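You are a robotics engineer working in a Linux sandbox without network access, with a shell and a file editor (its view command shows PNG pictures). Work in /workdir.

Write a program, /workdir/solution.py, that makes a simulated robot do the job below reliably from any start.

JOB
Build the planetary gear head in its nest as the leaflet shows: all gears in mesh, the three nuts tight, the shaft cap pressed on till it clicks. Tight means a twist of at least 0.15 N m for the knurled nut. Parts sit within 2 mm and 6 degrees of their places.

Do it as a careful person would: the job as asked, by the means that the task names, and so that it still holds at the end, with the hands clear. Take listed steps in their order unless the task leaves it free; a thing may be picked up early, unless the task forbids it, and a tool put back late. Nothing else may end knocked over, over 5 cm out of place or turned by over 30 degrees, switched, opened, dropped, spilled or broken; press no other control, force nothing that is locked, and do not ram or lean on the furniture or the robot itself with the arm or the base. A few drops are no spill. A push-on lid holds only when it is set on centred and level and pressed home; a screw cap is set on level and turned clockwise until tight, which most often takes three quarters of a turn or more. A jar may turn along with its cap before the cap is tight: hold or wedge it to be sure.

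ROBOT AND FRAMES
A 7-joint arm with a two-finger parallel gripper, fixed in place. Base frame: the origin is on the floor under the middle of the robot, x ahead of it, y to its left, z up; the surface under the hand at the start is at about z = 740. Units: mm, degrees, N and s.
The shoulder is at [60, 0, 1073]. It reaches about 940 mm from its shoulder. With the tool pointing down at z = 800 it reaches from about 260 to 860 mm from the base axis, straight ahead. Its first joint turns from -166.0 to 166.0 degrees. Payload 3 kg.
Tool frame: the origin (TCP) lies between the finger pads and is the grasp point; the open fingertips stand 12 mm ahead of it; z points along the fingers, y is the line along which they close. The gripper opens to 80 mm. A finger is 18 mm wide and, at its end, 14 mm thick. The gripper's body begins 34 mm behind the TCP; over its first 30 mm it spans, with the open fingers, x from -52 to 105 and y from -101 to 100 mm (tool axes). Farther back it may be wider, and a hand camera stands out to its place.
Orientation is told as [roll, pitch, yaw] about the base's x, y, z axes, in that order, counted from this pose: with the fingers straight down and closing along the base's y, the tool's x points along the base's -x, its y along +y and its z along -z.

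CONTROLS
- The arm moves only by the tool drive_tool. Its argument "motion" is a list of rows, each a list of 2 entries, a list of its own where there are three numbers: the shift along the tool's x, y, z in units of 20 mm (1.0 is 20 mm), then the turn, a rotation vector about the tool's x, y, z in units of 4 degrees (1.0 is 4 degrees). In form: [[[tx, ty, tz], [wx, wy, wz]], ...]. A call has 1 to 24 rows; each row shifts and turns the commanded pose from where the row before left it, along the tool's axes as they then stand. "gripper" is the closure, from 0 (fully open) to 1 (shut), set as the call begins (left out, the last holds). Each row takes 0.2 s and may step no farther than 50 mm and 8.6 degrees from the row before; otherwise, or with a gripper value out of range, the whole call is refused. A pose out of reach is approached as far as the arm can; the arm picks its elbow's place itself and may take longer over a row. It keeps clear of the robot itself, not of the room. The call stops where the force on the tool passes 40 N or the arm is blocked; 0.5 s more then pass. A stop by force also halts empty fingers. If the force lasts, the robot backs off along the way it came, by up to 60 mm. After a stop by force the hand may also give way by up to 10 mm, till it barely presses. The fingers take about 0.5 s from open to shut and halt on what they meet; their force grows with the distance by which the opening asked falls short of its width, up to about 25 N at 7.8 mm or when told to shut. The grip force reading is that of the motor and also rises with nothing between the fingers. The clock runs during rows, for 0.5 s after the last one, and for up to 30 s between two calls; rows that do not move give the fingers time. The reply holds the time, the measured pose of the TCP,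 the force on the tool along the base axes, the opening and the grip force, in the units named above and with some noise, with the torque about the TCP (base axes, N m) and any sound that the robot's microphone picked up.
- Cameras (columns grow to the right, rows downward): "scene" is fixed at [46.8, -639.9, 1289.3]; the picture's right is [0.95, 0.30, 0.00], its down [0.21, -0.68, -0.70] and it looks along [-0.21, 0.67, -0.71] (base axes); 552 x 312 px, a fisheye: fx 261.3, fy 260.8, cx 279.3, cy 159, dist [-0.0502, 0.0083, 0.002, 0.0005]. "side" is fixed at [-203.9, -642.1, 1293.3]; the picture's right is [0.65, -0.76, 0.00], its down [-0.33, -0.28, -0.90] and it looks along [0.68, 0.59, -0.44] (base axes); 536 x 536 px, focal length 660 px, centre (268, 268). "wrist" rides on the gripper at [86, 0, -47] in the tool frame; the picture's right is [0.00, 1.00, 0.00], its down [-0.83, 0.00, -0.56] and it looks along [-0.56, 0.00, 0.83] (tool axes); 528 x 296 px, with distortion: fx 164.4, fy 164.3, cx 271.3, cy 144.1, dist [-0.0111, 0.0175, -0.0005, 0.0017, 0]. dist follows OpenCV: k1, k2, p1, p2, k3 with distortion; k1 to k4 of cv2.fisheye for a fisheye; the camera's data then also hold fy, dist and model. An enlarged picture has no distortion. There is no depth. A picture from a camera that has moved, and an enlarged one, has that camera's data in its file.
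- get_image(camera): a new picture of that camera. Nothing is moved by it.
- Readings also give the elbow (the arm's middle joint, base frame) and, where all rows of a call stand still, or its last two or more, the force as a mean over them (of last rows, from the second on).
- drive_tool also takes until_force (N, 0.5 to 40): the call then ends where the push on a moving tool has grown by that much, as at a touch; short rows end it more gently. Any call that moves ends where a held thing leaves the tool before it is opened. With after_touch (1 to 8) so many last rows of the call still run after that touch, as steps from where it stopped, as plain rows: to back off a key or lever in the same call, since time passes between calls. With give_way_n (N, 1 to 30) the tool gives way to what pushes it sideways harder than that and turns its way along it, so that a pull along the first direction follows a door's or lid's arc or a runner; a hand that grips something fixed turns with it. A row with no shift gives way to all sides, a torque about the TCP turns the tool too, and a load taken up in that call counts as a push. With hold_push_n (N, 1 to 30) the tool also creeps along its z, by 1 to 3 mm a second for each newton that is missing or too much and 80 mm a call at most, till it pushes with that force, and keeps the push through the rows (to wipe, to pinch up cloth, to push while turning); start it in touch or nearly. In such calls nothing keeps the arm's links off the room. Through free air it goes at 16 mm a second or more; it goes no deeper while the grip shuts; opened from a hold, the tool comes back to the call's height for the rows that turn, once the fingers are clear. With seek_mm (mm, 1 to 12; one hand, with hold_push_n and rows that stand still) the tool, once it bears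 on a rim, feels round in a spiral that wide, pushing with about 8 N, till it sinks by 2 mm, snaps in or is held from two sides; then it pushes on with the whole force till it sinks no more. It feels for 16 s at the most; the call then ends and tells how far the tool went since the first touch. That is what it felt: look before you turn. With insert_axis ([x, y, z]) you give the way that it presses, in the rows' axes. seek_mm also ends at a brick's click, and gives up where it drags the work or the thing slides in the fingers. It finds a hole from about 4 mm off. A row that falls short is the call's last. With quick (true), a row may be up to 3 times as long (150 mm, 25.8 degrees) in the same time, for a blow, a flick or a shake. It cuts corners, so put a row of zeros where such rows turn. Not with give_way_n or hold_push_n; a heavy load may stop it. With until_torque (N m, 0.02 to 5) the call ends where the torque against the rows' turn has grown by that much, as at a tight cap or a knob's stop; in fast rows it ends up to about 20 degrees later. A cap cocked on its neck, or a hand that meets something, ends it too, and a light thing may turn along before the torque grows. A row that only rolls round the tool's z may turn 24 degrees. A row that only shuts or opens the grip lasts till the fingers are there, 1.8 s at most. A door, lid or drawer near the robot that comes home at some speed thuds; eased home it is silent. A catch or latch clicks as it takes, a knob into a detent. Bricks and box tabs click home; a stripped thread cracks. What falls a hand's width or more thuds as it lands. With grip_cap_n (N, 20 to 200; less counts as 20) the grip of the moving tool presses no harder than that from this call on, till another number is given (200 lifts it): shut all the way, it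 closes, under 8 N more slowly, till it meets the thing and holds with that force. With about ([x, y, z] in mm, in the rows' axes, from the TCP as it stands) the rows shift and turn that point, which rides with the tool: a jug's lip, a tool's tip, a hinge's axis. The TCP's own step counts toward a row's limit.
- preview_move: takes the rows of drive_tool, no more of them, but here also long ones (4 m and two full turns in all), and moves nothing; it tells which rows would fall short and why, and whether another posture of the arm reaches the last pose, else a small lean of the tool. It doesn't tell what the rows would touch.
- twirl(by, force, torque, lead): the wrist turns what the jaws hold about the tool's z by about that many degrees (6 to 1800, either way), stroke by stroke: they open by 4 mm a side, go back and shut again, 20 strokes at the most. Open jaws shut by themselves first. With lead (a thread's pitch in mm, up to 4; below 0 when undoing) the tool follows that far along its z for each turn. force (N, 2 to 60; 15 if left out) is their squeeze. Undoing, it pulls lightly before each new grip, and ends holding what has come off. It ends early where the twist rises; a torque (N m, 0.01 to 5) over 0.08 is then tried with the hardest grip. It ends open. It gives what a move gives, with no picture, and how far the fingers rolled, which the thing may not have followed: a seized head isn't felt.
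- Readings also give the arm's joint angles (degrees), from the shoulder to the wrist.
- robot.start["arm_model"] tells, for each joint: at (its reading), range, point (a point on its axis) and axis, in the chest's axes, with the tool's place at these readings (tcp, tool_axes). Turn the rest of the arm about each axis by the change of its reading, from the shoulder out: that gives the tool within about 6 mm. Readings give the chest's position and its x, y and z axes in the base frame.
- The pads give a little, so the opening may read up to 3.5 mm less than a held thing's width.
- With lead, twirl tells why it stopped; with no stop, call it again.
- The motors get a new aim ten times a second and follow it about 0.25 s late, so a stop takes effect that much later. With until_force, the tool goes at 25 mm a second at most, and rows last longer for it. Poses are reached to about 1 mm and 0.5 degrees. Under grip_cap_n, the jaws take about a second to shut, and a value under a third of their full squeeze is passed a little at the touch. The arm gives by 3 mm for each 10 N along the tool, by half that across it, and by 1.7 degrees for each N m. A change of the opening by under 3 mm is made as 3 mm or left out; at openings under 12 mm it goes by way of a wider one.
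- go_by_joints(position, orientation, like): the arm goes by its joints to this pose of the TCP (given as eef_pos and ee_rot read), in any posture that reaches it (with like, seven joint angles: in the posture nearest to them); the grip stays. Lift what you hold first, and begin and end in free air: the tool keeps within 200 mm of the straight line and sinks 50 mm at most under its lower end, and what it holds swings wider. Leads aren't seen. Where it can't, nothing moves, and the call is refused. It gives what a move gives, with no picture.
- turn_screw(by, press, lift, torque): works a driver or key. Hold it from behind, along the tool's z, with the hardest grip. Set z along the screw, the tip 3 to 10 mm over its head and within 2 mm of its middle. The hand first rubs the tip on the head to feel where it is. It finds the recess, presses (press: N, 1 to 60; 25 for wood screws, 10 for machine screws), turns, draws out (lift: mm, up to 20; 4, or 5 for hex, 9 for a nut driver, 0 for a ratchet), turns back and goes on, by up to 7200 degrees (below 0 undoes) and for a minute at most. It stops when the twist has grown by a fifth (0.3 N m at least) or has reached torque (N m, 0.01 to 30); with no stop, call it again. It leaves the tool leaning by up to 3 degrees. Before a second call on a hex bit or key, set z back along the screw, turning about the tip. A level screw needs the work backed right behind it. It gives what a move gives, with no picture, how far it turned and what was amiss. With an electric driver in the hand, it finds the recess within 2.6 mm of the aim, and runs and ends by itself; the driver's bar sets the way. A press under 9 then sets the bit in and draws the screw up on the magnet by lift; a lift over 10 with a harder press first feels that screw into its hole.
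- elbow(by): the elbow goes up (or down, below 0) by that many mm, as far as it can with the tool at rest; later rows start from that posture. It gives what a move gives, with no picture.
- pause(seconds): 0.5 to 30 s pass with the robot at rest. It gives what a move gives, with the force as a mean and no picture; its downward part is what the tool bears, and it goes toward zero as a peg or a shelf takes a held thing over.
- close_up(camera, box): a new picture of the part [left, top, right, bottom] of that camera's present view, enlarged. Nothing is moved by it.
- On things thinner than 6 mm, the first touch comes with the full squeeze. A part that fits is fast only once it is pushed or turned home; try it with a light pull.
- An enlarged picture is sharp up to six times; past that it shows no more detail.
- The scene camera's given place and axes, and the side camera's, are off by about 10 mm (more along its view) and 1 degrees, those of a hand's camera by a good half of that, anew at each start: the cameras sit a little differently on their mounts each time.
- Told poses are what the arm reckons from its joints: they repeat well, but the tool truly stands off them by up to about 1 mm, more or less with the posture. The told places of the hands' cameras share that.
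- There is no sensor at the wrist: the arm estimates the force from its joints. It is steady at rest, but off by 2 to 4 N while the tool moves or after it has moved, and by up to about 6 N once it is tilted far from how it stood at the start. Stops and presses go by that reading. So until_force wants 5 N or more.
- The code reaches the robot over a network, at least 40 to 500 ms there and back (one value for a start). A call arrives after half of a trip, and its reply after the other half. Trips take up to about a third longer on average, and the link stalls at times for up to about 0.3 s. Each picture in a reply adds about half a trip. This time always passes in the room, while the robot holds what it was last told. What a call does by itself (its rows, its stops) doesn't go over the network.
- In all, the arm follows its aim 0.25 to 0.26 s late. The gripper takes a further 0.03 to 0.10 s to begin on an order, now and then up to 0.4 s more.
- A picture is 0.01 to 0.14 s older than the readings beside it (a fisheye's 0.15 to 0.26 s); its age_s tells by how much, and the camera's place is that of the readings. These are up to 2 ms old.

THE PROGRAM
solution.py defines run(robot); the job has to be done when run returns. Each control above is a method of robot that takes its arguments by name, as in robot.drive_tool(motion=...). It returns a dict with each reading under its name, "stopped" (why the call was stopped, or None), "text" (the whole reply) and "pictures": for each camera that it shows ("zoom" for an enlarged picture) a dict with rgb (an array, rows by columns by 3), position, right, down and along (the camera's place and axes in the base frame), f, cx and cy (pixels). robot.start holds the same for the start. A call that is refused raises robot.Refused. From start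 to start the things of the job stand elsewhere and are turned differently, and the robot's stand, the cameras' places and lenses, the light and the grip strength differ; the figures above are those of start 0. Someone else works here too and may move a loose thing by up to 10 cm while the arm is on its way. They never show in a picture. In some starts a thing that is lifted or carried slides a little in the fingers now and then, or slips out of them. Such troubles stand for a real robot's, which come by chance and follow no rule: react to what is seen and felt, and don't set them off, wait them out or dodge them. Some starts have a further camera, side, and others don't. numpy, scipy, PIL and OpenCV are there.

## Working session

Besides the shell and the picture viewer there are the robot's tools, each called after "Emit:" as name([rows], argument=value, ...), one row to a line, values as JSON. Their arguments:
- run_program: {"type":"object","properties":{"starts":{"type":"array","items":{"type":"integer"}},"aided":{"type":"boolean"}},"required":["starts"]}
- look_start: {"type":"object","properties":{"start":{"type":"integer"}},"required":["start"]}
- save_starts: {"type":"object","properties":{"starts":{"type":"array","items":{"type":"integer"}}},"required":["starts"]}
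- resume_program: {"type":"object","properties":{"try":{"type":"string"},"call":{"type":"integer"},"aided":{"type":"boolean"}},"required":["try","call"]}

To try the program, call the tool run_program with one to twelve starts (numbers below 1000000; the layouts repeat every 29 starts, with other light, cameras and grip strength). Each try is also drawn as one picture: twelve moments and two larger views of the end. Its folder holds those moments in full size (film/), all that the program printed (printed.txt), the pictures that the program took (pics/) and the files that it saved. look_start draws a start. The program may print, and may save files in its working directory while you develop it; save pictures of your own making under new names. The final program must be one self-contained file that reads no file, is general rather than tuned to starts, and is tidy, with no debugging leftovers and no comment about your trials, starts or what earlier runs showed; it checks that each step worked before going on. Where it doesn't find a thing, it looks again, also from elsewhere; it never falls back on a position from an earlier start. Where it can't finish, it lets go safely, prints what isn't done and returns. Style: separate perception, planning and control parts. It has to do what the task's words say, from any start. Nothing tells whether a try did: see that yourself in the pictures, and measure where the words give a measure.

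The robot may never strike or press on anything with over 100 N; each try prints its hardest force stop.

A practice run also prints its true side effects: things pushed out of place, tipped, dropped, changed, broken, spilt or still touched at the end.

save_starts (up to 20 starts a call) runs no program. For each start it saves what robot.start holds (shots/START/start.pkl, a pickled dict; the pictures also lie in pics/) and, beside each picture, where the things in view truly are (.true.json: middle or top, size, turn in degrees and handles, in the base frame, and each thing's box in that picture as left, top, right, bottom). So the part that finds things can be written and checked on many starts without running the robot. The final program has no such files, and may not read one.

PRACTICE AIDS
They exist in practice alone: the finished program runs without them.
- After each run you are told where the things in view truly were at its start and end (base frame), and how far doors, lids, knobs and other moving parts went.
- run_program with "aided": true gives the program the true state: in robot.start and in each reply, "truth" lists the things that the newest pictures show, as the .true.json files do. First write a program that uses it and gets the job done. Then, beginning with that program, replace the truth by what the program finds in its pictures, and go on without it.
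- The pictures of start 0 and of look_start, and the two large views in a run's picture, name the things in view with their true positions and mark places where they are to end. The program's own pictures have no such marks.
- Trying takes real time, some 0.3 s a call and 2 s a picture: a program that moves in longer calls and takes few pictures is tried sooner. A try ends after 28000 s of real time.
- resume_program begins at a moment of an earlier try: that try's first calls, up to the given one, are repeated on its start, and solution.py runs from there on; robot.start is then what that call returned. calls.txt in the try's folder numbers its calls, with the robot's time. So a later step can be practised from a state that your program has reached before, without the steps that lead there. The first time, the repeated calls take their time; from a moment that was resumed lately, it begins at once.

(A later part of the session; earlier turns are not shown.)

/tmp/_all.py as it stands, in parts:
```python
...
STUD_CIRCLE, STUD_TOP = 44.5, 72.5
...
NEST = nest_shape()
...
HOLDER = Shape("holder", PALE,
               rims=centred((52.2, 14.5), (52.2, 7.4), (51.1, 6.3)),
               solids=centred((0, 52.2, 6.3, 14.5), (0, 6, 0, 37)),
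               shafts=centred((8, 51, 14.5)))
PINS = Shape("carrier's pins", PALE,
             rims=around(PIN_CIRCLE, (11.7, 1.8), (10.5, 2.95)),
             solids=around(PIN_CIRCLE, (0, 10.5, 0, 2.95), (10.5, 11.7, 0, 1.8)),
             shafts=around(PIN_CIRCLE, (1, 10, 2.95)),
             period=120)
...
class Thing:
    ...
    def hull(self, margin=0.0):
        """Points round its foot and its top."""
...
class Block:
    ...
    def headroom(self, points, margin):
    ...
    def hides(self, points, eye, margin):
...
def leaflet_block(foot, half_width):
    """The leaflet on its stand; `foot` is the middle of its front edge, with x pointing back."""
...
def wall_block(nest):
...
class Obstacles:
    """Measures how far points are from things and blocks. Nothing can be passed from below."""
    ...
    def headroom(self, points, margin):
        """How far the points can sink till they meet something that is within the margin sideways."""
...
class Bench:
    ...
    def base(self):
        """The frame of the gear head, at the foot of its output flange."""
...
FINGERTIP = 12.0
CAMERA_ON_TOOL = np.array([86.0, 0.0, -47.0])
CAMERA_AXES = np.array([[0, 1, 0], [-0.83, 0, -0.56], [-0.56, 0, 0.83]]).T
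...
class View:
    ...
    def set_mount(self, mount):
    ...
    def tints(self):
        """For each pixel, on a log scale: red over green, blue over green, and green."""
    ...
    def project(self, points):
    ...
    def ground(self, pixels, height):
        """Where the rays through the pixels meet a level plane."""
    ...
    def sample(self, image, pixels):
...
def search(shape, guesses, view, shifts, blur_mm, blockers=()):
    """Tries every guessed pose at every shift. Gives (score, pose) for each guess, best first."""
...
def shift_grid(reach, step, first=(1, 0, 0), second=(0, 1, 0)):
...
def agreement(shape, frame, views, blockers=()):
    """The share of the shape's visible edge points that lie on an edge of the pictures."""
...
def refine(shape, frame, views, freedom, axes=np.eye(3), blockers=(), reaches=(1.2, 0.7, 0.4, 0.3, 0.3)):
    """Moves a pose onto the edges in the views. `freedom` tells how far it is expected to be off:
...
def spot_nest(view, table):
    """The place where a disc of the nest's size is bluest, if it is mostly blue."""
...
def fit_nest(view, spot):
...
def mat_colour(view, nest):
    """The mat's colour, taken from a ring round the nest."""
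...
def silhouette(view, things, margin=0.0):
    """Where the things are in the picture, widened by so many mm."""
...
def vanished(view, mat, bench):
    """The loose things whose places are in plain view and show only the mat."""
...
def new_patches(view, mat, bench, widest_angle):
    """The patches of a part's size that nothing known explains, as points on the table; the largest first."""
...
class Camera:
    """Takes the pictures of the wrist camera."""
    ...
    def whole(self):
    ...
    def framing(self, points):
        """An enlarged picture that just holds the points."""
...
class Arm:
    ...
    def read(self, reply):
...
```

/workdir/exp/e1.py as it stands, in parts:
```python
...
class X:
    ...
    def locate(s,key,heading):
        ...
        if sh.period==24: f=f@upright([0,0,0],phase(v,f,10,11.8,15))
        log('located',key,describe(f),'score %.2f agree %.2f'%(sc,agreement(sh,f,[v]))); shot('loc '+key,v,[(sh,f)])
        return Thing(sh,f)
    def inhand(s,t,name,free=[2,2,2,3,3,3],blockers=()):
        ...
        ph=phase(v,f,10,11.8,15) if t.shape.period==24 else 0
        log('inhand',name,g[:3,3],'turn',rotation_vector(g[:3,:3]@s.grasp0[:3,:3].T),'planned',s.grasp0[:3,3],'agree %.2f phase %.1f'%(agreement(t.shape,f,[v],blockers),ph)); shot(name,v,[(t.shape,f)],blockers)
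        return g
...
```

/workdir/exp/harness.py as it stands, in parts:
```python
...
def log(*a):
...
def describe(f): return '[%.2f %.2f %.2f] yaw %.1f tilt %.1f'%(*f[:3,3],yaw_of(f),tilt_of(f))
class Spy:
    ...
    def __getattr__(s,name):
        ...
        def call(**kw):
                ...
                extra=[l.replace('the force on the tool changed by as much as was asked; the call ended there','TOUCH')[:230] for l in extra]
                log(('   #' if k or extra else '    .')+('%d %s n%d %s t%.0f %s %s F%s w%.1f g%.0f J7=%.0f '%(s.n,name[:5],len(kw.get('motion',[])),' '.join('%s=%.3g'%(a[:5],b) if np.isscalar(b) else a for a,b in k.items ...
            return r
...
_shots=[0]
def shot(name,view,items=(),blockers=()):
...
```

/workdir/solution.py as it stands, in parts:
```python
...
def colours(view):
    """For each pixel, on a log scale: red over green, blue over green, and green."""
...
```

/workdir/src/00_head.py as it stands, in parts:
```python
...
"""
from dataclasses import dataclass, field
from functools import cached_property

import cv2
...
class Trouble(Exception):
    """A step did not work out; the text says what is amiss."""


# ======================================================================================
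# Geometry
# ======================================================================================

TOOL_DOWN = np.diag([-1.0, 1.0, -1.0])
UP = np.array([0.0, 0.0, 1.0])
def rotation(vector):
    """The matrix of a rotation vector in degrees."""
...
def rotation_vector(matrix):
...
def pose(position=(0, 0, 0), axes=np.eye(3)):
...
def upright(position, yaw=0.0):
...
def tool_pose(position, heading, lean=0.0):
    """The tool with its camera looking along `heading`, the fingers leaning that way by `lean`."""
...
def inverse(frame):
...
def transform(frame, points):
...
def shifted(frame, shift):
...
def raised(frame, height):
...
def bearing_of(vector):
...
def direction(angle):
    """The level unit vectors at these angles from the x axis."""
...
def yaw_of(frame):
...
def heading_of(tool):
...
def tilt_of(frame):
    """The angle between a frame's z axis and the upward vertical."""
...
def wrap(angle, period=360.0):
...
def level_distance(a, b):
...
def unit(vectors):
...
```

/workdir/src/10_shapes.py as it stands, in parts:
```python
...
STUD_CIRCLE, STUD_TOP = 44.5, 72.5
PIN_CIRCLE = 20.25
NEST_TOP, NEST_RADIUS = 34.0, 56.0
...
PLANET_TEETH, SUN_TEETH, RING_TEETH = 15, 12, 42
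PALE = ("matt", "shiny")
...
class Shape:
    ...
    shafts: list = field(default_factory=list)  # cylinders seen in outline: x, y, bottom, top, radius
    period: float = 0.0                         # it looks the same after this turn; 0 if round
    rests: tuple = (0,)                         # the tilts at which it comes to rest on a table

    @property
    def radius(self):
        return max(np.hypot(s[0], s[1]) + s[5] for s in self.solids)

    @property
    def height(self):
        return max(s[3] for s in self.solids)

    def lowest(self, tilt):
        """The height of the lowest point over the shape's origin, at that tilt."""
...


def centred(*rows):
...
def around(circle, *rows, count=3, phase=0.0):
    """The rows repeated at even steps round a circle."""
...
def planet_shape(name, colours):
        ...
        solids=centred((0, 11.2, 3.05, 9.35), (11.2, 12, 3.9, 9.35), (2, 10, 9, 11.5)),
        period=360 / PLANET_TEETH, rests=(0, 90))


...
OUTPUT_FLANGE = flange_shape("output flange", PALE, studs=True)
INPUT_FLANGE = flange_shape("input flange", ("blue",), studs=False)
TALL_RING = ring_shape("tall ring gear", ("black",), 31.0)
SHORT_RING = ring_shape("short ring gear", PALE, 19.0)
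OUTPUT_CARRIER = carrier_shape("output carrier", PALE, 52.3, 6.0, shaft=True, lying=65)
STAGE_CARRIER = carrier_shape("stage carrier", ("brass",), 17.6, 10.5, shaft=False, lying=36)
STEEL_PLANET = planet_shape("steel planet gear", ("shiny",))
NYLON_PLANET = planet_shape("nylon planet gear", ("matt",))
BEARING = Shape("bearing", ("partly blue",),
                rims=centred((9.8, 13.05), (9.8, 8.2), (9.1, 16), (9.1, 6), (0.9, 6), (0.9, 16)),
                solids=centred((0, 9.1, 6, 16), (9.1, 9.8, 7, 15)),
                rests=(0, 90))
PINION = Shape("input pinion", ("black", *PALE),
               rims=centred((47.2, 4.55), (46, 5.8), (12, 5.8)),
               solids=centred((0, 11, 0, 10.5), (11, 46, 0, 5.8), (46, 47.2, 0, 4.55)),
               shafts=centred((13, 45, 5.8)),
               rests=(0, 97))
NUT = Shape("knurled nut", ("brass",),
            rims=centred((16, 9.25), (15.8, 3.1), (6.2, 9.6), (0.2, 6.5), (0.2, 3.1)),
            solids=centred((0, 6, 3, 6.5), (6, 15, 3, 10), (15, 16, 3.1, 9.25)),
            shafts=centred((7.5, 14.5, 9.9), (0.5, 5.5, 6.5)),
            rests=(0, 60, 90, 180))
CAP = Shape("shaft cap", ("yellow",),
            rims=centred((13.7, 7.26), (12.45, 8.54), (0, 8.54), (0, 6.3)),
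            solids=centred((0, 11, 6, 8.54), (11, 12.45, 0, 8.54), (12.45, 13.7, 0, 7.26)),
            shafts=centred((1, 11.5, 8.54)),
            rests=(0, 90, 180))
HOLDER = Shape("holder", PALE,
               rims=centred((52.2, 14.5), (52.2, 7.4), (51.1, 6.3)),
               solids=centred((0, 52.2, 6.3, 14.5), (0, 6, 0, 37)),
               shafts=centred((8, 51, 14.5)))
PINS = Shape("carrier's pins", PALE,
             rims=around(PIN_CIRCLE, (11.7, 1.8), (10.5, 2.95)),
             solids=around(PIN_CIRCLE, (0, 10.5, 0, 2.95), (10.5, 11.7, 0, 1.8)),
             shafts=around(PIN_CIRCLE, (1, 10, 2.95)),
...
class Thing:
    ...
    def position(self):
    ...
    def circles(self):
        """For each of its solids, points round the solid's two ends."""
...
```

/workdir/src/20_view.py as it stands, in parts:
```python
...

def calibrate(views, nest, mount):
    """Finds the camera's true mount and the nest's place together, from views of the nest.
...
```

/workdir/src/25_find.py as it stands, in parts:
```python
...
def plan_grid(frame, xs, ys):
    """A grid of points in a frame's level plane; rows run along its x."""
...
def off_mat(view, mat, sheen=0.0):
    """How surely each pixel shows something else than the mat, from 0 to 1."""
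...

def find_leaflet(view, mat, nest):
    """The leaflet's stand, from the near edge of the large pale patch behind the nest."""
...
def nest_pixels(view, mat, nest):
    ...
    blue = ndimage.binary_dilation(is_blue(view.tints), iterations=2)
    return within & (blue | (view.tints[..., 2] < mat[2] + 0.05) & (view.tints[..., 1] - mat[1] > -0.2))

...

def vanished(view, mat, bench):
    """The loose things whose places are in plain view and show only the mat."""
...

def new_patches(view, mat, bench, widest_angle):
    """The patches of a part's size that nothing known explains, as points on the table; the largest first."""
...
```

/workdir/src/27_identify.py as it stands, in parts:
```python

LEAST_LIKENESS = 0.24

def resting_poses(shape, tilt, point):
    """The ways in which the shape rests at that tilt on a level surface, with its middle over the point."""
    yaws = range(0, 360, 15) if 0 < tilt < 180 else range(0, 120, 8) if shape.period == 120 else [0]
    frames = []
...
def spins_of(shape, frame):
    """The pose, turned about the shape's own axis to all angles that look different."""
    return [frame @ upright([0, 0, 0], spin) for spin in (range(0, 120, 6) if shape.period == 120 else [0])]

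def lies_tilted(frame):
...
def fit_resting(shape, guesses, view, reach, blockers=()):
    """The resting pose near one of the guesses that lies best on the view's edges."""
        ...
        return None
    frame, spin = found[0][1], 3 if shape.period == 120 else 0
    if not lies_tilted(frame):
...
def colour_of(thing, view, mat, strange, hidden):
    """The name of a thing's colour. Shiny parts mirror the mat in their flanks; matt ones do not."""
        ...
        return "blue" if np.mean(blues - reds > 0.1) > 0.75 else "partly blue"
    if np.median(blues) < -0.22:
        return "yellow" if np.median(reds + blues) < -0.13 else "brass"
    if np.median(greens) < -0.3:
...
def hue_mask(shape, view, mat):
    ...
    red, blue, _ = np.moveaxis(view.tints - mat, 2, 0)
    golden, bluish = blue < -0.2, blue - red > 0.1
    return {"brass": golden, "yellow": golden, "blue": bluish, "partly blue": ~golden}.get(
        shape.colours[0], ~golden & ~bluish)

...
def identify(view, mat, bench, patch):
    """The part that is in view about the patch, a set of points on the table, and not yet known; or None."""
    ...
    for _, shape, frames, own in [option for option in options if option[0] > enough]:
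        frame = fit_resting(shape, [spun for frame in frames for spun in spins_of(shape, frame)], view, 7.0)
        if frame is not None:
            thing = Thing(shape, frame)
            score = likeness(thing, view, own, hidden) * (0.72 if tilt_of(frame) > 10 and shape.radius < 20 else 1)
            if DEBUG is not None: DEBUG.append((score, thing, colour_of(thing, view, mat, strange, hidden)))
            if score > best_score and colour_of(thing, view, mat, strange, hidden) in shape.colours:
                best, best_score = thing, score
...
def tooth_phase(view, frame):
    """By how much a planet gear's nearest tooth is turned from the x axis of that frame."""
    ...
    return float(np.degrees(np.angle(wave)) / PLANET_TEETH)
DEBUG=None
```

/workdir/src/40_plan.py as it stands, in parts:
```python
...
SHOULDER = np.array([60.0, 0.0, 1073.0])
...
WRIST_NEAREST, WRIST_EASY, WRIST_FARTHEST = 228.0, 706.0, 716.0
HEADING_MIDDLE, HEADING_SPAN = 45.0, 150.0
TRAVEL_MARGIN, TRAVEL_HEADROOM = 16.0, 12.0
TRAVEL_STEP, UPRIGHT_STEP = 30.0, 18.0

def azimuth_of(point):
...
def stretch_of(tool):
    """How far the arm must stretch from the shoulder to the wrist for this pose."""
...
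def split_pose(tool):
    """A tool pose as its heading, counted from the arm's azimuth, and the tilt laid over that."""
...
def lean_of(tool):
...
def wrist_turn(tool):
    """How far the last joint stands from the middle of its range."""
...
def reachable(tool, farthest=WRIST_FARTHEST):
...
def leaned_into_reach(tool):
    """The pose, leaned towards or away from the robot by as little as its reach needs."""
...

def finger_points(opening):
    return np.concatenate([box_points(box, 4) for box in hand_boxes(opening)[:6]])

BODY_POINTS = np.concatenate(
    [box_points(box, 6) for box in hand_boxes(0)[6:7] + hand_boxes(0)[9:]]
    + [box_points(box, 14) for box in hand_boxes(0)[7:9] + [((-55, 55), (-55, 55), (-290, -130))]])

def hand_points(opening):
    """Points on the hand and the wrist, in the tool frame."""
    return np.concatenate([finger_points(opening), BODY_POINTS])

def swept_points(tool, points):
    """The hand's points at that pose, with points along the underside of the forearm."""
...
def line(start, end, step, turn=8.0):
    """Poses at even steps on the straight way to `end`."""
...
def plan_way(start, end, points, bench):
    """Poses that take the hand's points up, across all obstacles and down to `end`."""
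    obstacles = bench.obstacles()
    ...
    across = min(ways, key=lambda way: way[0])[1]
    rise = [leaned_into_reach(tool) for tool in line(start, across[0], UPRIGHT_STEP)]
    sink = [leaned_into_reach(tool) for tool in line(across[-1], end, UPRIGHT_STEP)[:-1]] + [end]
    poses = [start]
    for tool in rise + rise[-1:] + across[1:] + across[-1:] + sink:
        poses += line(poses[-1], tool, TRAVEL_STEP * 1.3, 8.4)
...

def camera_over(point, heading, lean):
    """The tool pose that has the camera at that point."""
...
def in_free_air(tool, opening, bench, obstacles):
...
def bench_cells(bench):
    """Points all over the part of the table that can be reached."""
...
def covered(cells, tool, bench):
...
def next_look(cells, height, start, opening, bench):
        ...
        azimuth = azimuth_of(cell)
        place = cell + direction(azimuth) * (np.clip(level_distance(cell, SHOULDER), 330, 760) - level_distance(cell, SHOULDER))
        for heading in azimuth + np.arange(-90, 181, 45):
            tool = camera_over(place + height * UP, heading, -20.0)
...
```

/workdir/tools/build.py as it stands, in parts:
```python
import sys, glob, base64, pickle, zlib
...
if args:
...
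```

View /workdir/view/a.png

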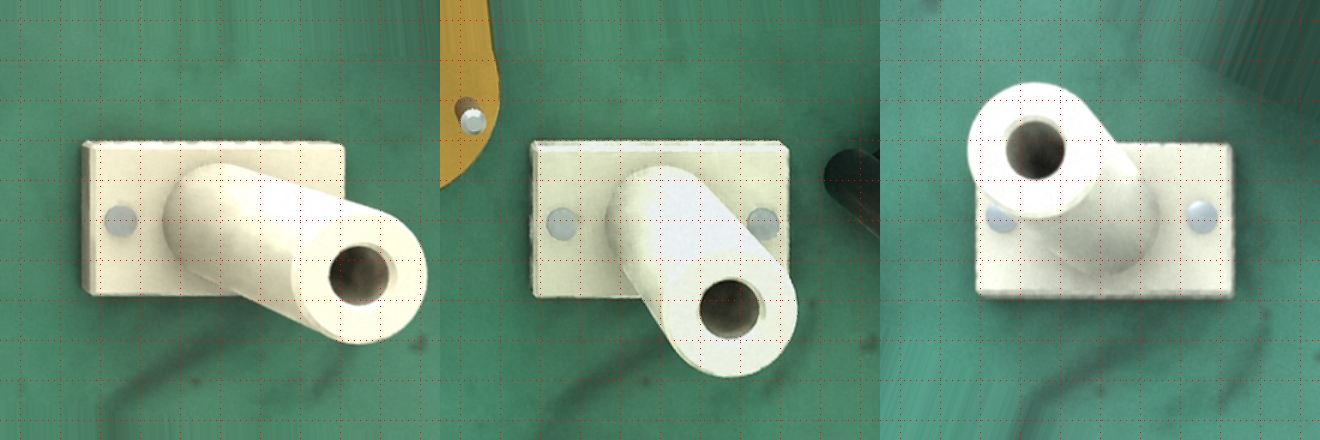

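```bash
cd /workdir; python3 - <<'E'
s=open('src/10_shapes.py').read()
a=s.index('HOLDER = Shape'); b=s.index('PINS = Shape')
s=s[:a]+'''HOLDER = Shape("holder", PALE,
               rims=centred((52.2, 14.5), (52.2, 7.4), (51.1, 6.3)) + around(25, (6.2, 4), count=2),
               solids=(centred((0, 52.2, 6.3, 14.5)) + around(13, (0, 6, 0, 18.5), count=2)
                       + around(27.3, (0, 6, 0, 7.5), count=2, phase=26) + around(27.3, (0, 6, 0, 7.5), count=2, phase=-26)),
               shafts=centred((8, 51, 14.5)),
               period=180)
'''+s[b:]
s=s.replace('("brass",)','("golden",)').replace('("yellow",)','("golden",)')
s=s.replace('''    @property
    def radius(self):''','''    @property
    def keyed(self):
        """Whether its outline tells how it is turned."""
        return self.period >= 120

    @property
    def radius(self):''')
open('src/10_shapes.py','w').write(s)

s=open('src/27_identify.py').read()
s=s.replace("range(0, 120, 8) if shape.period == 120 else [0]","range(0, shape.period, 8) if shape.keyed else [0]")
s=s.replace("(range(0, 120, 6) if shape.period == 120 else [0])","(range(0, shape.period, 5) if shape.keyed else [0])")
s=s.replace("3 if shape.period == 120 else 0","3 * shape.keyed")
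s=s.replace('''    if np.median(blues) < -0.22:
        return "yellow" if np.median(reds + blues) < -0.13 else "brass"''','''    if np.median(blues) < -0.1:
        return "golden"''')
s=s.replace("golden, bluish = blue < -0.2, blue - red > 0.1","golden, bluish = blue < -0.12, blue - red > 0.1")
s=s.replace('''    return {"brass": golden, "yellow": golden, "blue": bluish, "partly blue": ~golden}.get(
        shape.colours[0], ~golden & ~bluish)''','''    return {"golden": golden, "blue": bluish, "partly blue": ~golden}.get(shape.colours[0], ~golden & ~bluish)''')
s=s.replace("        frame = fit_resting(shape, [spun for frame in frames for spun in spins_of(shape, frame)], view, 7.0)\n",
"""        if lies_tilted(frames[0]):
            frames = [spun for frame in frames for spun in spins_of(shape, frame)]
        frame = fit_resting(shape, frames if lies_tilted(frames[0]) else spins_of(shape, frames[0]), view, 7.0)
""")
open('src/27_identify.py','w').write(s)

s=open('src/25_find.py').read()
s=s.replace('''    return within & (blue | (view.tints[..., 2] < mat[2] + 0.05) & (view.tints[..., 1] - mat[1] > -0.2))''',
'''    on_mat = off_mat(view, mat) < 0.2
    dark = view.tints[..., 2] < (np.median(view.tints[on_mat][:, 2]) if on_mat.any() else mat[2]) - 0.05
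    return within & (blue | dark & (view.tints[..., 1] - mat[1] > -0.2))''')
open('src/25_find.py','w').write(s)

s=open('src/10_shapes.py').read()
s=s.replace("    period: float = 0.0                         #","    period: int = 0                             #").replace("period=360 / PLANET_TEETH","period=360 // PLANET_TEETH")
open('src/10_shapes.py','w').write(s)

s=open('src/40_plan.py').read()
s=s.replace("TRAVEL_STEP, UPRIGHT_STEP = 30.0, 18.0","TRAVEL_STEP, RISE_STEP, SINK_STEP = 30.0, 16.0, 10.0")
s=s.replace("line(start, across[0], UPRIGHT_STEP)","line(start, across[0], RISE_STEP)").replace("line(across[-1], end, UPRIGHT_STEP)","line(across[-1], end, SINK_STEP)")
s=s.replace('''def hand_points(opening):
    """Points on the hand and the wrist, in the tool frame."""''','''@cache
def hand_points(opening):
    """Points on the hand and the wrist, in the tool frame."""''')
s=s.replace('''        place = cell + direction(azimuth) * (np.clip(level_distance(cell, SHOULDER), 330, 760) - level_distance(cell, SHOULDER))
''','''        distance = level_distance(cell, SHOULDER)
        place = cell + direction(azimuth) * (np.clip(distance, 330, 760) - distance)
''')
s+='''

def in_view(points, tool, bench):
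    """Whether the camera has all the points in its picture from that pose, with no block in the way."""
    eye = transform(tool, CAMERA_ON_TOOL)
    across, down, along = ((points - eye) @ tool[:3, :3] @ CAMERA_AXES).T
    inside = (np.abs(across) < 1.4 * along) & (down > -0.82 * along) & (down < 0.3 * along)
    return inside.all() and not any(block.hides(points, eye, 0.0).any() for block in bench.blocks)


def look_pose(points, heading, height, bench):
    """A pose that shows the points from as nearly above as can be, at about that heading and height."""
    middle, obstacles = points.mean(0) * [1, 1, 0], bench.obstacles()
    options = product((0, 30, -30, 60, -60, 90, -90, 135, -135, 180), (5, 25, 50, 90, 140), (0, -20, 20), (0, 50, 110))
    for turn, back, lean, higher in sorted(options, key=lambda option: np.abs(option) @ [1 / 50, 1 / 40, 1 / 15, 1 / 50]):
        eye = middle - back * direction(heading + turn) + (bench.table + height + higher) * UP
        tool = camera_over(eye, heading + turn, lean)
        if reachable(tool, WRIST_EASY) and in_view(points, tool, bench) and in_free_air(tool, 80, bench, obstacles):
            return tool
    raise Trouble("there is no pose from which the camera could see that place")
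'''
open('src/40_plan.py','w').write(s)
s=open('src/00_head.py').read()
s=s.replace("from functools import cached_property\n","from functools import cache, cached_property\nfrom itertools import product\n")
s=s.replace('''    """A step did not work out; the text says what is amiss."""
''','''    """A step did not work out; the text says what is amiss."""


class Dropped(Trouble):
    """The part has slipped out of the fingers."""
''')
open('src/00_head.py','w').write(s)
E
cat > src/45_grasp.py <<'E'


# ======================================================================================
# Planning: grasps, seats and places to set a part down
# ======================================================================================

@dataclass(eq=False)
class Hold:
    """How the fingers take a shape. Heights count from its foot."""
    width: float
    tips: float           # the height of the fingertips
    pinch: float          # the height of the middle of the band that they pinch
    places: list          # the hand's heading, and its offset from the shape's axis along that heading
    gap: float = 10.0     # the fingers open by so much more to take it
    slack: float = 8.0    # and by so much more to let it go
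    floor: float = 0.0    # the fingers must stay above this


def every(step, first=0, offsets=(0.0,)):
    return list(product(range(first, 360, step), offsets))


PLANET_HOLD = Hold(24, 5, 8.5, every(12, first=6), slack=3)
HOLDS = {
    OUTPUT_FLANGE: Hold(6, 50, 58, every(120, 0, [STUD_CIRCLE]) + every(120, 60, [-STUD_CIRCLE]), gap=18, slack=14),
    INPUT_FLANGE: Hold(40, 9.5, 13, every(15), floor=8),
    TALL_RING: Hold(76, 20, 25, every(60), gap=4, slack=4),
    SHORT_RING: Hold(76, 6, 12, every(60), gap=4, slack=4),
    OUTPUT_CARRIER: Hold(55, 41, 49.8, every(12, offsets=(-2, 2))),
    STAGE_CARRIER: Hold(55, 8, 15, every(12)),
    STEEL_PLANET: PLANET_HOLD,
    NYLON_PLANET: PLANET_HOLD,
    BEARING: Hold(32, 2.5, 6, every(15, offsets=(-2, 2))),
    PINION: Hold(11.6, 23, 28, every(15), gap=12),
    NUT: Hold(20, 8, 11.5, every(15)),
    CAP: Hold(17, 3, 7.5, every(15)),
}
LEANS = (0, 10, -10, 18, -18, 26, -26, 34, -34, 42, -42, 50, -50)
SET_DOWN_TILTS = (0, 14, 90)


@dataclass(eq=False)
class Grip:
    """A way to take a thing: `place` as in its hold, and the lean of the fingers."""
    place: tuple
    lean: float = 0.0

    def tool_for(self, thing):
        hold, (heading, offset) = HOLDS[thing.shape], self.place
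        if lies_tilted(thing.frame):
            heading, offset = heading + bearing_of(thing.frame[:3, 2]), 0.0
            floor = thing.position[2] + thing.shape.lowest(tilt_of(thing.frame))
        else:
            heading += yaw_of(thing.frame)
            floor = min(thing.position[2], transform(thing.frame, thing.shape.height * UP)[2]) + hold.floor
        tool = tool_pose(transform(thing.frame, hold.pinch * UP) + offset * direction(heading), heading, self.lean)
        tool = shifted(tool, (hold.pinch - hold.tips - FINGERTIP) * tool[:3, 2])
        return raised(tool, max(0.0, floor + 1.5 - transform(tool, finger_points(hold.width))[:, 2].min()))


@dataclass(eq=False)
class Load:
    """A part in the hand; `grasp` is its pose in the tool frame."""
    shape: Shape
    grasp: np.ndarray

    def at(self, tool):
        return Thing(self.shape, tool @ self.grasp)

    def tool_for(self, frame):
        return frame @ inverse(self.grasp)


def load_of(thing, tool):
    return Load(thing.shape, inverse(tool) @ thing.frame)


def body_height(tool):
    return transform(tool, BODY_POINTS)[:, 2].min()


def posture_cost(tool, bench, obstacles, opening):
    """How awkward a pose is for the arm and how near it brings the hand to things; None if it will not do."""
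    if not reachable(tool) or body_height(tool) < bench.table + 7:
        return None
    gap = obstacles.gap(swept_points(tool, hand_points(opening)))
    if gap < 2.5:
        return None
    return max(0.0, 10 - gap) + wrist_turn(tool) / 45 + max(0.0, stretch_of(tool) - WRIST_EASY) / 2


def rank_grips(thing, leans, bench):
    """The grips with these leans that the hand can get to, as (cost, grip), cheapest first."""
    hold, obstacles = HOLDS[thing.shape], bench.obstacles(without=thing)
    itself, ranked = Obstacles([thing]), []
    for place, lean in product(every(180) if lies_tilted(thing.frame) else hold.places, leans):
        tool = Grip(place, lean).tool_for(thing)
        cost = posture_cost(tool, bench, obstacles, hold.width + hold.gap)
        if cost is not None and itself.gap(transform(tool, BODY_POINTS)) > 4:
            ranked.append((cost + abs(lean) / 6, Grip(place, lean)))
    return sorted(ranked, key=lambda option: option[0])


def release_height(tool, opening, obstacles, margin=1.2):
    """How far above that pose the hand has to stop so as not to touch anything."""
    return max(0.0, -obstacles.headroom(swept_points(tool, hand_points(opening)), margin))


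def best_seat(load, seats, obstacles):
    """Of the poses in which the part may sit, the one that the hand gets to best, as (cost, pose); or None."""
    hold, options = HOLDS[load.shape], []
    for seat in seats:
        tool = load.tool_for(seat)
        if reachable(tool) and wrist_turn(tool) < HEADING_SPAN - 20:
            heights = [release_height(tool, hold.width + hold.slack, obstacles, margin) for margin in (1.2, 3.0)]
            options.append((heights[0] + 0.3 * heights[1] + wrist_turn(tool) / 60, seat))
    return min(options, key=lambda option: option[0], default=None)


def plan_straight_grip(thing, seats, bench):
    """The grip from straight above that suits both the thing's place and its seat; or None."""
    if tilt_of(thing.frame) > 10:
        return None
    obstacles, options, known = bench.obstacles(without=thing), [], {}
    for cost, grip in rank_grips(thing, [0], bench)[:30]:
        kind = grip.place if thing.shape.period else grip.place[1]
        if kind not in known:
            known[kind] = best_seat(load_of(thing, grip.tool_for(thing)), seats, obstacles)
        if known[kind]:
            options.append((cost + known[kind][0], grip))
    return min(options, key=lambda option: option[0], default=(0, None))[1]


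def set_down_pose(load, tilt, heading, spot):
    """The tool pose at that heading that stands the load on the spot, tilted along the heading."""
    axis = TOOL_DOWN @ load.grasp[:3, 2]
    turned = np.degrees(np.arctan2(axis[0], axis[2]))
    tool = tool_pose(spot, heading, turned - np.copysign(tilt, turned))
    wanted = rotation(np.copysign(tilt, turned) * direction(heading + 90)) @ UP
    tool = pose(spot, rotation(np.degrees(np.cross(load.at(tool).frame[:3, 2], wanted))) @ tool[:3, :3])
    thing = load.at(tool)
    return shifted(tool, spot - [*thing.middle[:2], thing.position[2] + load.shape.lowest(tilt)])


def can_stand(load, tilt):
    """Whether the hand can put the load on a table at that tilt, or within a few mm of it."""
    if tilt not in load.shape.rests and load.shape.radius > 20:
        return False
    tool = set_down_pose(load, tilt, 0.0, np.zeros(3))
    return body_height(tool) > 7 and transform(tool, finger_points(HOLDS[load.shape].width))[:, 2].min() > -3


def plan_moving_grip(thing, bench):
    """A grip with which the thing can be set down elsewhere, as upright as can be; or None."""
    ranked = rank_grips(thing, LEANS, bench)
    for tilt in [tilt for tilt in SET_DOWN_TILTS if tilt < max(1, tilt_of(thing.frame) - 30)]:
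        options = []
        for cost, grip in ranked:
            load = load_of(thing, grip.tool_for(thing))
            if can_stand(load, tilt):
                options.append((cost + lean_of(set_down_pose(load, tilt, 0.0, np.zeros(3))) / 12, grip))
        if options:
            return min(options, key=lambda option: option[0])[1]
    return None


def free_spots(shape, near, bench):
    """Places on the mat, in easy reach and with room round them, the best first."""
    spots = plan_grid(bench.nest, np.arange(-150, 200, 20.0), np.arange(-500, 501, 20.0)).reshape(-1, 3)
    spots = spots[np.abs(np.linalg.norm((spots - SHOULDER)[:, :2], axis=1) - 510) < 130]
    room = [np.linalg.norm((spots - thing.middle)[:, :2], axis=1) - thing.shape.radius - thing.shape.height / 3
            for thing in bench.fixed + bench.loose]
    room += [[block.gap(spot[None]) - 50 for spot in spots] for block in bench.blocks]
    merit = np.minimum(np.min(room, axis=0) - shape.radius, 60) - np.linalg.norm(spots - near, axis=1) / 20
    return spots[np.argsort(-merit)]


def plan_set_down(load, start, bench):
    """The tool pose that stands the load on a free place of the mat."""
    hold, obstacles = HOLDS[load.shape], bench.obstacles()
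    for tilt in [tilt for tilt in SET_DOWN_TILTS if can_stand(load, tilt)]:
        for spot in free_spots(load.shape, start[:3, 3], bench)[:120:4]:
            options = []
            for heading in azimuth_of(spot) + np.arange(-90, 181, 15):
                tool = set_down_pose(load, tilt, heading, spot)
                cost = posture_cost(tool, bench, obstacles, hold.width + hold.gap)
                if cost is not None:
                    options.append((cost + abs(split_pose(tool)[0] - split_pose(start)[0]) / 90, tool))
            if options and min(cost for cost, _ in options) < 8:
                return min(options, key=lambda option: option[0])[1]
    raise Trouble("there is no free place to set the part down")


def plan_press(point, opening, heading, obstacles):
    """The pose in which the fingertips lie on that point with the hand clear of all else."""
    options = []
    for turn, offset in product(range(0, 360, 10), (0.0, -2.0, 2.0)):
        tool = tool_pose(point + FINGERTIP * UP + offset * direction(heading + turn), heading + turn)
        if reachable(tool) and wrist_turn(tool) < HEADING_SPAN - 20:
            heights = [release_height(raised(tool, 1.5), opening, obstacles, margin) for margin in (1.2, 3.0)]
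            options.append((3 * heights[0] + 0.3 * heights[1] + abs(wrap(turn)) / 120 + abs(offset) / 4, tool))
    return min(options, key=lambda option: option[0])[1]


def overhangs_nest(thing, bench):
    """Whether a loose thing reaches into the room that the gear head needs."""
    points = np.concatenate(thing.circles()).reshape(-1, 3) - bench.base[:3, 3]
    return bool(np.any((np.hypot(points[:, 0], points[:, 1]) < NEST_RADIUS + 6) & (points[:, 2] > -1)))


# ======================================================================================
# Planning: the steps of the leaflet
# ======================================================================================

@dataclass(eq=False)
class Step:
    """One part to build in. Heights count from the foot of the output flange, or from the part's seat."""
    shape: Shape
    height: float        # of its seat
    entry: float         # it first meets the gear head so far above its seat
    rest: float = 0.0    # it stops so far above its seat until it is pressed or turned home
    wiggle: float = 3.0  # it may be turned by so much either way to find its way in
    place: int = 0       # which of three pins or studs it goes on


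STEPS = [
    Step(OUTPUT_FLANGE, 0.0, 6.0, wiggle=1.5),
    Step(BEARING, 11.0, 7.0, rest=5.5, wiggle=0),
    Step(OUTPUT_CARRIER, -25.0, 46.0, wiggle=0),
    Step(TALL_RING, 8.0, 64.5, wiggle=1.5),
    *(Step(STEEL_PLANET, 27.3, 11.7, wiggle=8, place=pin) for pin in range(3)),
    Step(STAGE_CARRIER, 27.3, 12.0, wiggle=14),
    Step(SHORT_RING, 39.0, 33.5, wiggle=1.5),
    *(Step(NYLON_PLANET, 44.9, 13.1, wiggle=8, place=pin) for pin in range(3)),
    Step(PINION, 44.8, 12.1, wiggle=16),
    Step(INPUT_FLANGE, 58.0, 34.0, wiggle=1.5),
    *(Step(NUT, 66.0, 6.5, rest=5.0, wiggle=0, place=stud) for stud in range(3)),
    Step(BEARING, 69.0, 23.0, rest=5.5, wiggle=0),
    Step(CAP, 80.9, 11.4, rest=11.4, wiggle=0),
]


def seats_of(step, base, pins):
    """All poses in which the step's part is rightly seated; `pins` is the pose of the top carrier's pins."""
    shape, place = step.shape, np.zeros(3)
    if shape in (STEEL_PLANET, NYLON_PLANET):
        pins = inverse(base) @ pins
        angle = wrap(yaw_of(pins), 120) + 120 * step.place
        place = (pins[:3, 3] + PIN_CIRCLE * direction(angle)) * [1, 1, 0]
        yaws = angle * (1 - RING_TEETH / PLANET_TEETH) + np.arange(0, 360, shape.period)
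    elif shape in (OUTPUT_CARRIER, STAGE_CARRIER):
        yaws = [stud + turn for stud in (0, 120, 240) for turn in (0, -4, 4, -8, 8)]
    else:
        place = STUD_CIRCLE * direction(120 * step.place) if shape is NUT else place
        yaws = range(0, 360, shape.period or 5)
    return [base @ upright(place + step.height * UP, yaw) for yaw in yaws]
E
python3 - <<'E'
s=open('/workdir/src/40_plan.py').read()
s=s.replace("def finger_points(opening):","@cache\ndef finger_points(opening):")
open('/workdir/src/40_plan.py','w').write(s)
E
grep -n "arm_model" -r tools exp | head -3; python3 - <<'E'
import pickle
d=pickle.load(open('/workdir/shots/0/start.pkl','rb')); print(d.keys()); print(d['arm_model'])
E
```

```text
tools/m7.py:8:    if s==0: print(st.keys(), st['arm_model'])
tools/m7.py:16:    print(s,st['chest position'],st['arm_model']['joints'][1]['point'] if isinstance(st['arm_model'],dict) and 'joints' in st['arm_model'] else '','mat %.2f %.2f G %.0f'%(mu,mv,np.exp(g)-8),'f %.1f'%p['f'],p['rgb'].shape,p.get('dist'))
dict_keys(['stopped', 'text', 't', 'eef_pos', 'ee_rot', 'force', 'wrist_torque', 'grip_width', 'grip_force', 'joint angles', 'elbow', 'chest position', 'chest axes', 'pictures', 'arm_model'])
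{'at': [-0.7, -9.62, 0.0, 137.87, 0.02, 51.66, -0.64], 'range': [[-164.0, 164.0], [-99.0, 99.0], [-164.0, 164.0], [6.0, 174.0], [-164.0, 164.0], [-33.0, 179.0], [-209.0, 119.0]], 'point': [[60.0, 0.0, 0.0], [60.0, 0.0, 0.0], [7.2, 0.6, 311.6], [88.5, -0.3, 325.3], [441.1, -4.6, 152.4], [441.1, -4.6, 152.4], [529.3, -5.7, 45.5]], 'axis': [[0.0, 0.0, 1.0], [0.0121, 0.9999, 0.0], [-0.1671, 0.002, 0.9859], [0.0122, 0.9999, 0.0], [0.7852, -0.0095, -0.6191], [0.0123, 0.9999, 0.0002], [0.0016, 0.0002, -1.0]], 'slides': [False, False, False, False, False, False, False], 'tcp': [529.4, -5.7, -54.5], 'tool_axes': [[-1.0, 0.0011, -0.0016], [0.0011, 1.0, 0.0002], [0.0016, 0.0002, -1.0]]}
```

```bash
cd /workdir; python3 - <<'E'
s=open('src/45_grasp.py').read()
s=s.replace("    floor: float = 0.0    # the fingers must stay above this\n","    floor: float = 0.0    # the fingers must stay above this\n    spread: float = 0.0   # their opening when they press on it\n    top: float = None     # where they press on it, if not on its highest point\n")
s=s.replace("every(120, 60, [-STUD_CIRCLE]), gap=18, slack=14),","every(120, 60, [-STUD_CIRCLE]),\n                        gap=18, slack=14, spread=24, top=17.6),")
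s=s.replace("every(15), floor=8)","every(15), floor=8, spread=24)").replace("gap=4, slack=4)","gap=4, slack=4, spread=62)")
s=s.replace("every(12, offsets=(-2, 2))),","every(12, offsets=(-2, 2)), top=52.3),").replace("Hold(55, 8, 15, every(12))","Hold(55, 8, 15, every(12), top=17.6)").replace("every(15, offsets=(-2, 2)))","every(15, offsets=(-2, 2)), spread=15)")
open('src/45_grasp.py','w').write(s)

s=open('src/40_plan.py').read()
s=s.replace('''    """Poses that take the hand's points up, across all obstacles and down to `end`."""''','''    """Two lists of poses: one takes the hand's points up and across all obstacles, the other down to `end`."""''')
a=s.index("    poses = [start]\n    for tool in rise"); b=s.index("def camera_over")
s=s[:a]+'''    return in_rows(start, rise + rise[-1:] + across[1:]), in_rows(across[-1], sink)


def in_rows(start, poses):
    """The poses, with more put between those that are too far apart for one row."""
    rows = [start]
    for tool in poses:
        rows += line(rows[-1], tool, TRAVEL_STEP * 1.3, 8.4)
    return rows[1:]


'''+s[b:]
open('src/40_plan.py','w').write(s)

s=open('src/27_identify.py').read()
s=s.replace("DEBUG=None\n","")
s=s.replace("            if DEBUG is not None: DEBUG.append((score, thing, colour_of(thing, view, mat, strange, hidden)))\n","")
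s+='''

def measure(thing, views):
    """The thing's pose from several close views."""
    shape, frame = thing.shape, thing.frame
    frame = search(shape, [frame], views[-1], shift_grid(3, 0.4), 0.3)[0][1]
    if lies_tilted(frame):
        frame = refine(shape, frame, views, [2, 2, 2, 3, 3, 3 * shape.keyed], frame[:3, :3], reaches=(2, 1.2, 0.7, 0.4))
    else:
        frame = refine(shape, frame, views, [2, 2, 1.5, 0, 0, 2 * shape.keyed], reaches=(2, 1.2, 0.7, 0.4, 0.3))
    return Thing(shape, frame), min(agreement(shape, frame, [view]) for view in views)


def fit_held(shape, frame, view):
    """The pose of a part in the hand, which may have slid down or swung round the pads since it had this one."""
    axes, pads = view.tool[:3, :3], pose(view.tool[:3, 3] + 7 * view.tool[:3, 2], view.tool[:3, :3])
    still = refine(shape, frame, [view], [0.25, 0.5, 0.25, 0.3, 0.5, 1.0 * shape.keyed], axes)
    swings = [pads @ pose(axes=rotation([0, angle, 0])) @ inverse(pads) @ frame for angle in range(-12, 13, 2)]
    slid = search(shape, swings, view, np.arange(-10, 2.1, 0.3)[:, None] * UP, 0.3)[0][1]
    slid = refine(shape, slid, [view], [0.4, 0.5, 1.5, 0.5, 3, 1.5 * shape.keyed], axes)
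    scores = [agreement(shape, option, [view]) for option in (still, slid)]
    return (slid, scores[1]) if scores[1] > scores[0] + 0.06 else (still, scores[0])


def fit_pins(pins, planets, view, blockers):
    """The pose of a carrier's pins, which may have turned; the first so many carry planet gears."""
    shape = PINS
    for x, y, _ in PIN_CIRCLE * direction(120 * np.arange(planets)):
        shape = replace(shape, rims=shape.rims + [(x, y, *rim[2:]) for rim in STEEL_PLANET.rims],
                        solids=shape.solids + [(x, y, *solid[2:]) for solid in STEEL_PLANET.solids])
    guesses = [pins @ upright([0, 0, 0], turn) for turn in np.arange(-24, 24.1, 1.5)]
    frame = search(shape, guesses, view, shift_grid(0.6, 0.6), 0.4, blockers)[0][1]
    frame = refine(shape, shifted(frame, pins[:3, 3] - frame[:3, 3]), [view], [0.2, 0.2, 0.3, 0, 0, 2], blockers=blockers)
    return upright([*frame[:2, 3], pins[2, 3]], yaw_of(frame))


def fit_seated(shape, seat, view, highest, blockers):
    """The pose of a part that is on its seat or stuck up to so far above it."""
    turns = range(-20, 21, 2) if shape in (OUTPUT_CARRIER, STAGE_CARRIER) else [0]
    guesses = [seat @ upright([0, 0, 0], turn) for turn in turns]
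    fits = []
    for heights in (np.arange(-1.5, 1.6, 0.3), np.arange(2, highest, 0.3)):
        for _, frame in search(shape, guesses, view, heights[:, None] * UP, 0.3, blockers)[:1]:
            frame = refine(shape, frame, [view], [0.3, 0.3, 1.5, 1, 1, 2 * shape.keyed], blockers=blockers)
            fits.append((agreement(shape, frame, [view], blockers), frame))
    score, frame = max(fits, key=lambda fit: fit[0], default=(0.0, seat))
    return frame, score
'''
open('src/27_identify.py','w').write(s)
s=open('src/00_head.py').read()
s=s.replace("import dataclass, field","import dataclass, field, replace")
open('src/00_head.py','w').write(s)
E
cat > src/50_arm.py <<'E'


# ======================================================================================
# Control: the arm and its hand
# ======================================================================================

ROW_SHIFT, ROW_TURN, ROWS_PER_CALL = 20.0, 4.0, 24
FULL_OPENING = 80.0
WIDTH_GIVE = 3.5
GIVE_PER_NEWTON = 0.3


class Arm:
    """Drives the hand. `tool` is its measured pose, `goal` the pose that it was last told."""

    def __init__(self, robot, bench):
        self.robot, self.bench = robot, bench
        self.load = None
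        self.clicked = False
        self.read(robot.start)
        self.goal = self.tool

    def read(self, reply):
        axes = Rotation.from_euler("xyz", reply["ee_rot"], degrees=True).as_matrix() @ TOOL_DOWN
        self.tool = pose(reply["eef_pos"], axes)
        self.opening = reply["grip_width"]
        self.force = np.array(reply.get("mean force", reply["force"]))
        self.joints = np.array(reply["joint angles"])
        self.stopped = reply["stopped"]
        self.text = reply["text"]
        self.clicked |= any(row.startswith("heard") and ("snap" in row or "click" in row)
                            for row in self.text.splitlines())
        if self.load and not self.grips(self.load.shape):
            name, self.load, self.goal = self.load.shape.name, None, self.tool
            raise Dropped(f"the {name} slipped out of the fingers")

    def grips(self, shape):
        """Whether the opening is that of the fingers shut on this shape."""
        return -WIDTH_GIVE - 1.5 < self.opening - HOLDS[shape].width < 3 and "left the tool" not in self.text

    def rows_for(self, poses):
        rows = []
        for target in poses:
            step = inverse(self.goal) @ target
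            rows.append([(step[:3, 3] / ROW_SHIFT).tolist(), (rotation_vector(step[:3, :3]) / ROW_TURN).tolist()])
            self.goal = target
        return rows

    def drive(self, poses, **options):
        """Goes through the poses, a row for each. Tells whether it got to the end."""
        for first in range(0, len(poses), ROWS_PER_CALL):
            self.read(self.robot.drive_tool(motion=self.rows_for(poses[first:first + ROWS_PER_CALL]), **options))
            miss = inverse(self.goal) @ self.tool
            astray = np.linalg.norm(miss[:3, 3]) > 12 or tilt_of(miss) > 3 or abs(yaw_of(miss)) > 3
            if self.stopped or astray:
                self.goal = self.tool
                return False
        return True

    def follow(self, poses):
        """Goes through free air and comes to rest. Tells whether it got there."""
        end = poses[-1]
        for _ in range(2):
            if not self.drive(poses + [end]):
                return False
            miss = inverse(end) @ self.tool
            if np.linalg.norm(miss[:3, 3]) < 2.0 and np.linalg.norm(rotation_vector(miss[:3, :3])) < 0.7:
                break
            self.goal = self.tool
            poses = line(self.goal, end, 5.0)
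        return True

    def rise(self, height, step=6.0):
        self.drive(line(self.goal, raised(self.goal, height), step))

    def lift_elbow(self):
        """The elbow drifts sideways in long sweeps, which costs reach; this brings it back up."""
        if abs(self.joints[2]) > 12:
            self.read(self.robot.elbow(by=200))
            self.goal = self.tool

    def unfold(self, tool):
        """Goes to a pose that points straight down, in the usual posture."""
        azimuth = azimuth_of(tool[:3, 3])
        self.read(self.robot.go_by_joints(position=tool[:3, 3].tolist(), orientation=[0, 0, heading_of(tool)],
                                          like=[azimuth, -30, 0, 145, 0, 65, azimuth - heading_of(tool)]))
        self.goal = self.tool

    def travel(self, target):
        """Goes up, across everything on the bench, and down to the target."""
        points = hand_points(round(self.opening))
        if self.load:
            points = np.concatenate([points, *np.concatenate(self.load.at(np.eye(4)).circles())])
        for _ in range(2):
            across, down = plan_way(self.goal, target, points, self.bench)
            arrived = self.drive(across)
            if arrived or "out of reach" in self.text:
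                self.lift_elbow()
            if arrived and self.follow(down):
                return
        raise Trouble(f"the arm did not get where it should ({self.stopped})")

    def settle(self, target, tip=(0, 0, 0), tolerance=0.3):
        """Brings a point of the tool onto its place. The joints stick, so that tiny corrections do
        nothing: the hand goes a little away and comes back, until it has landed well."""
        self.follow(line(self.goal, target, 4.0))
        for attempt in range(7):
            error = transform(self.tool, tip) - transform(target, tip)
            if np.hypot(*error[:2]) < tolerance + 0.03 * attempt and abs(error[2]) < 1.0:
                return
            if attempt:
                self.goal = shifted(self.goal, 0.5 * (self.tool[:3, 3] - self.goal[:3, 3]))
            away = shifted(target, [2.5, 2.5, 3.0])
            self.drive(line(self.goal, away, 10) + [away] + line(away, target, 1.7) + [target])

    def feel(self, depth, force=6.0, step=1.5):
        """Sinks slowly by that much at the most. Tells whether it met something on the way."""
        start = self.goal
        if self.drive(line(start, raised(start, -depth), step), until_force=force):
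            return False
        self.goal = raised(start, self.tool[2, 3] - start[2, 3])
        return True

    def press(self, force, poses):
        """Pushes along the fingers while it goes through the poses; the hand has to be in touch already."""
        rows, end = self.rows_for(poses), self.goal
        self.read(self.robot.drive_tool(motion=rows, hold_push_n=force))
        depth = (self.tool[:3, 3] - end[:3, 3]) @ end[:3, 2] + GIVE_PER_NEWTON * max(self.force[2], 0)
        self.goal = self.tool if self.stopped else shifted(end, depth * end[:3, 2])

    def work_in(self, radius, wiggle, force):
        """Pushes the load down while it goes round in small circles and turns to and fro."""
        pivot, poses = pose(self.load.at(self.goal).position), []
        for share in np.linspace(0, 1, ROWS_PER_CALL - 2):
            aside = radius * min(1.0, 5 * share, 5 * (1 - share)) * direction(720 * share)
            poses.append(pivot @ upright(aside, wiggle * np.sin(2 * np.pi * share)) @ inverse(pivot) @ self.goal)
        self.press(force, poses + poses[-1:] * 2)

    def twirl(self, **options):
        self.load = None
        self.read(self.robot.twirl(**options))
        self.goal = self.tool

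    def open_to(self, opening):
        self.load = None
        if abs(opening - self.opening) > 1:
            self.drive([self.goal], gripper=float(np.clip(1 - opening / FULL_OPENING, 0, 1)))

    def shut(self):
        self.drive([self.goal], gripper=1.0)
E
cat > src/60_job.py <<'E'


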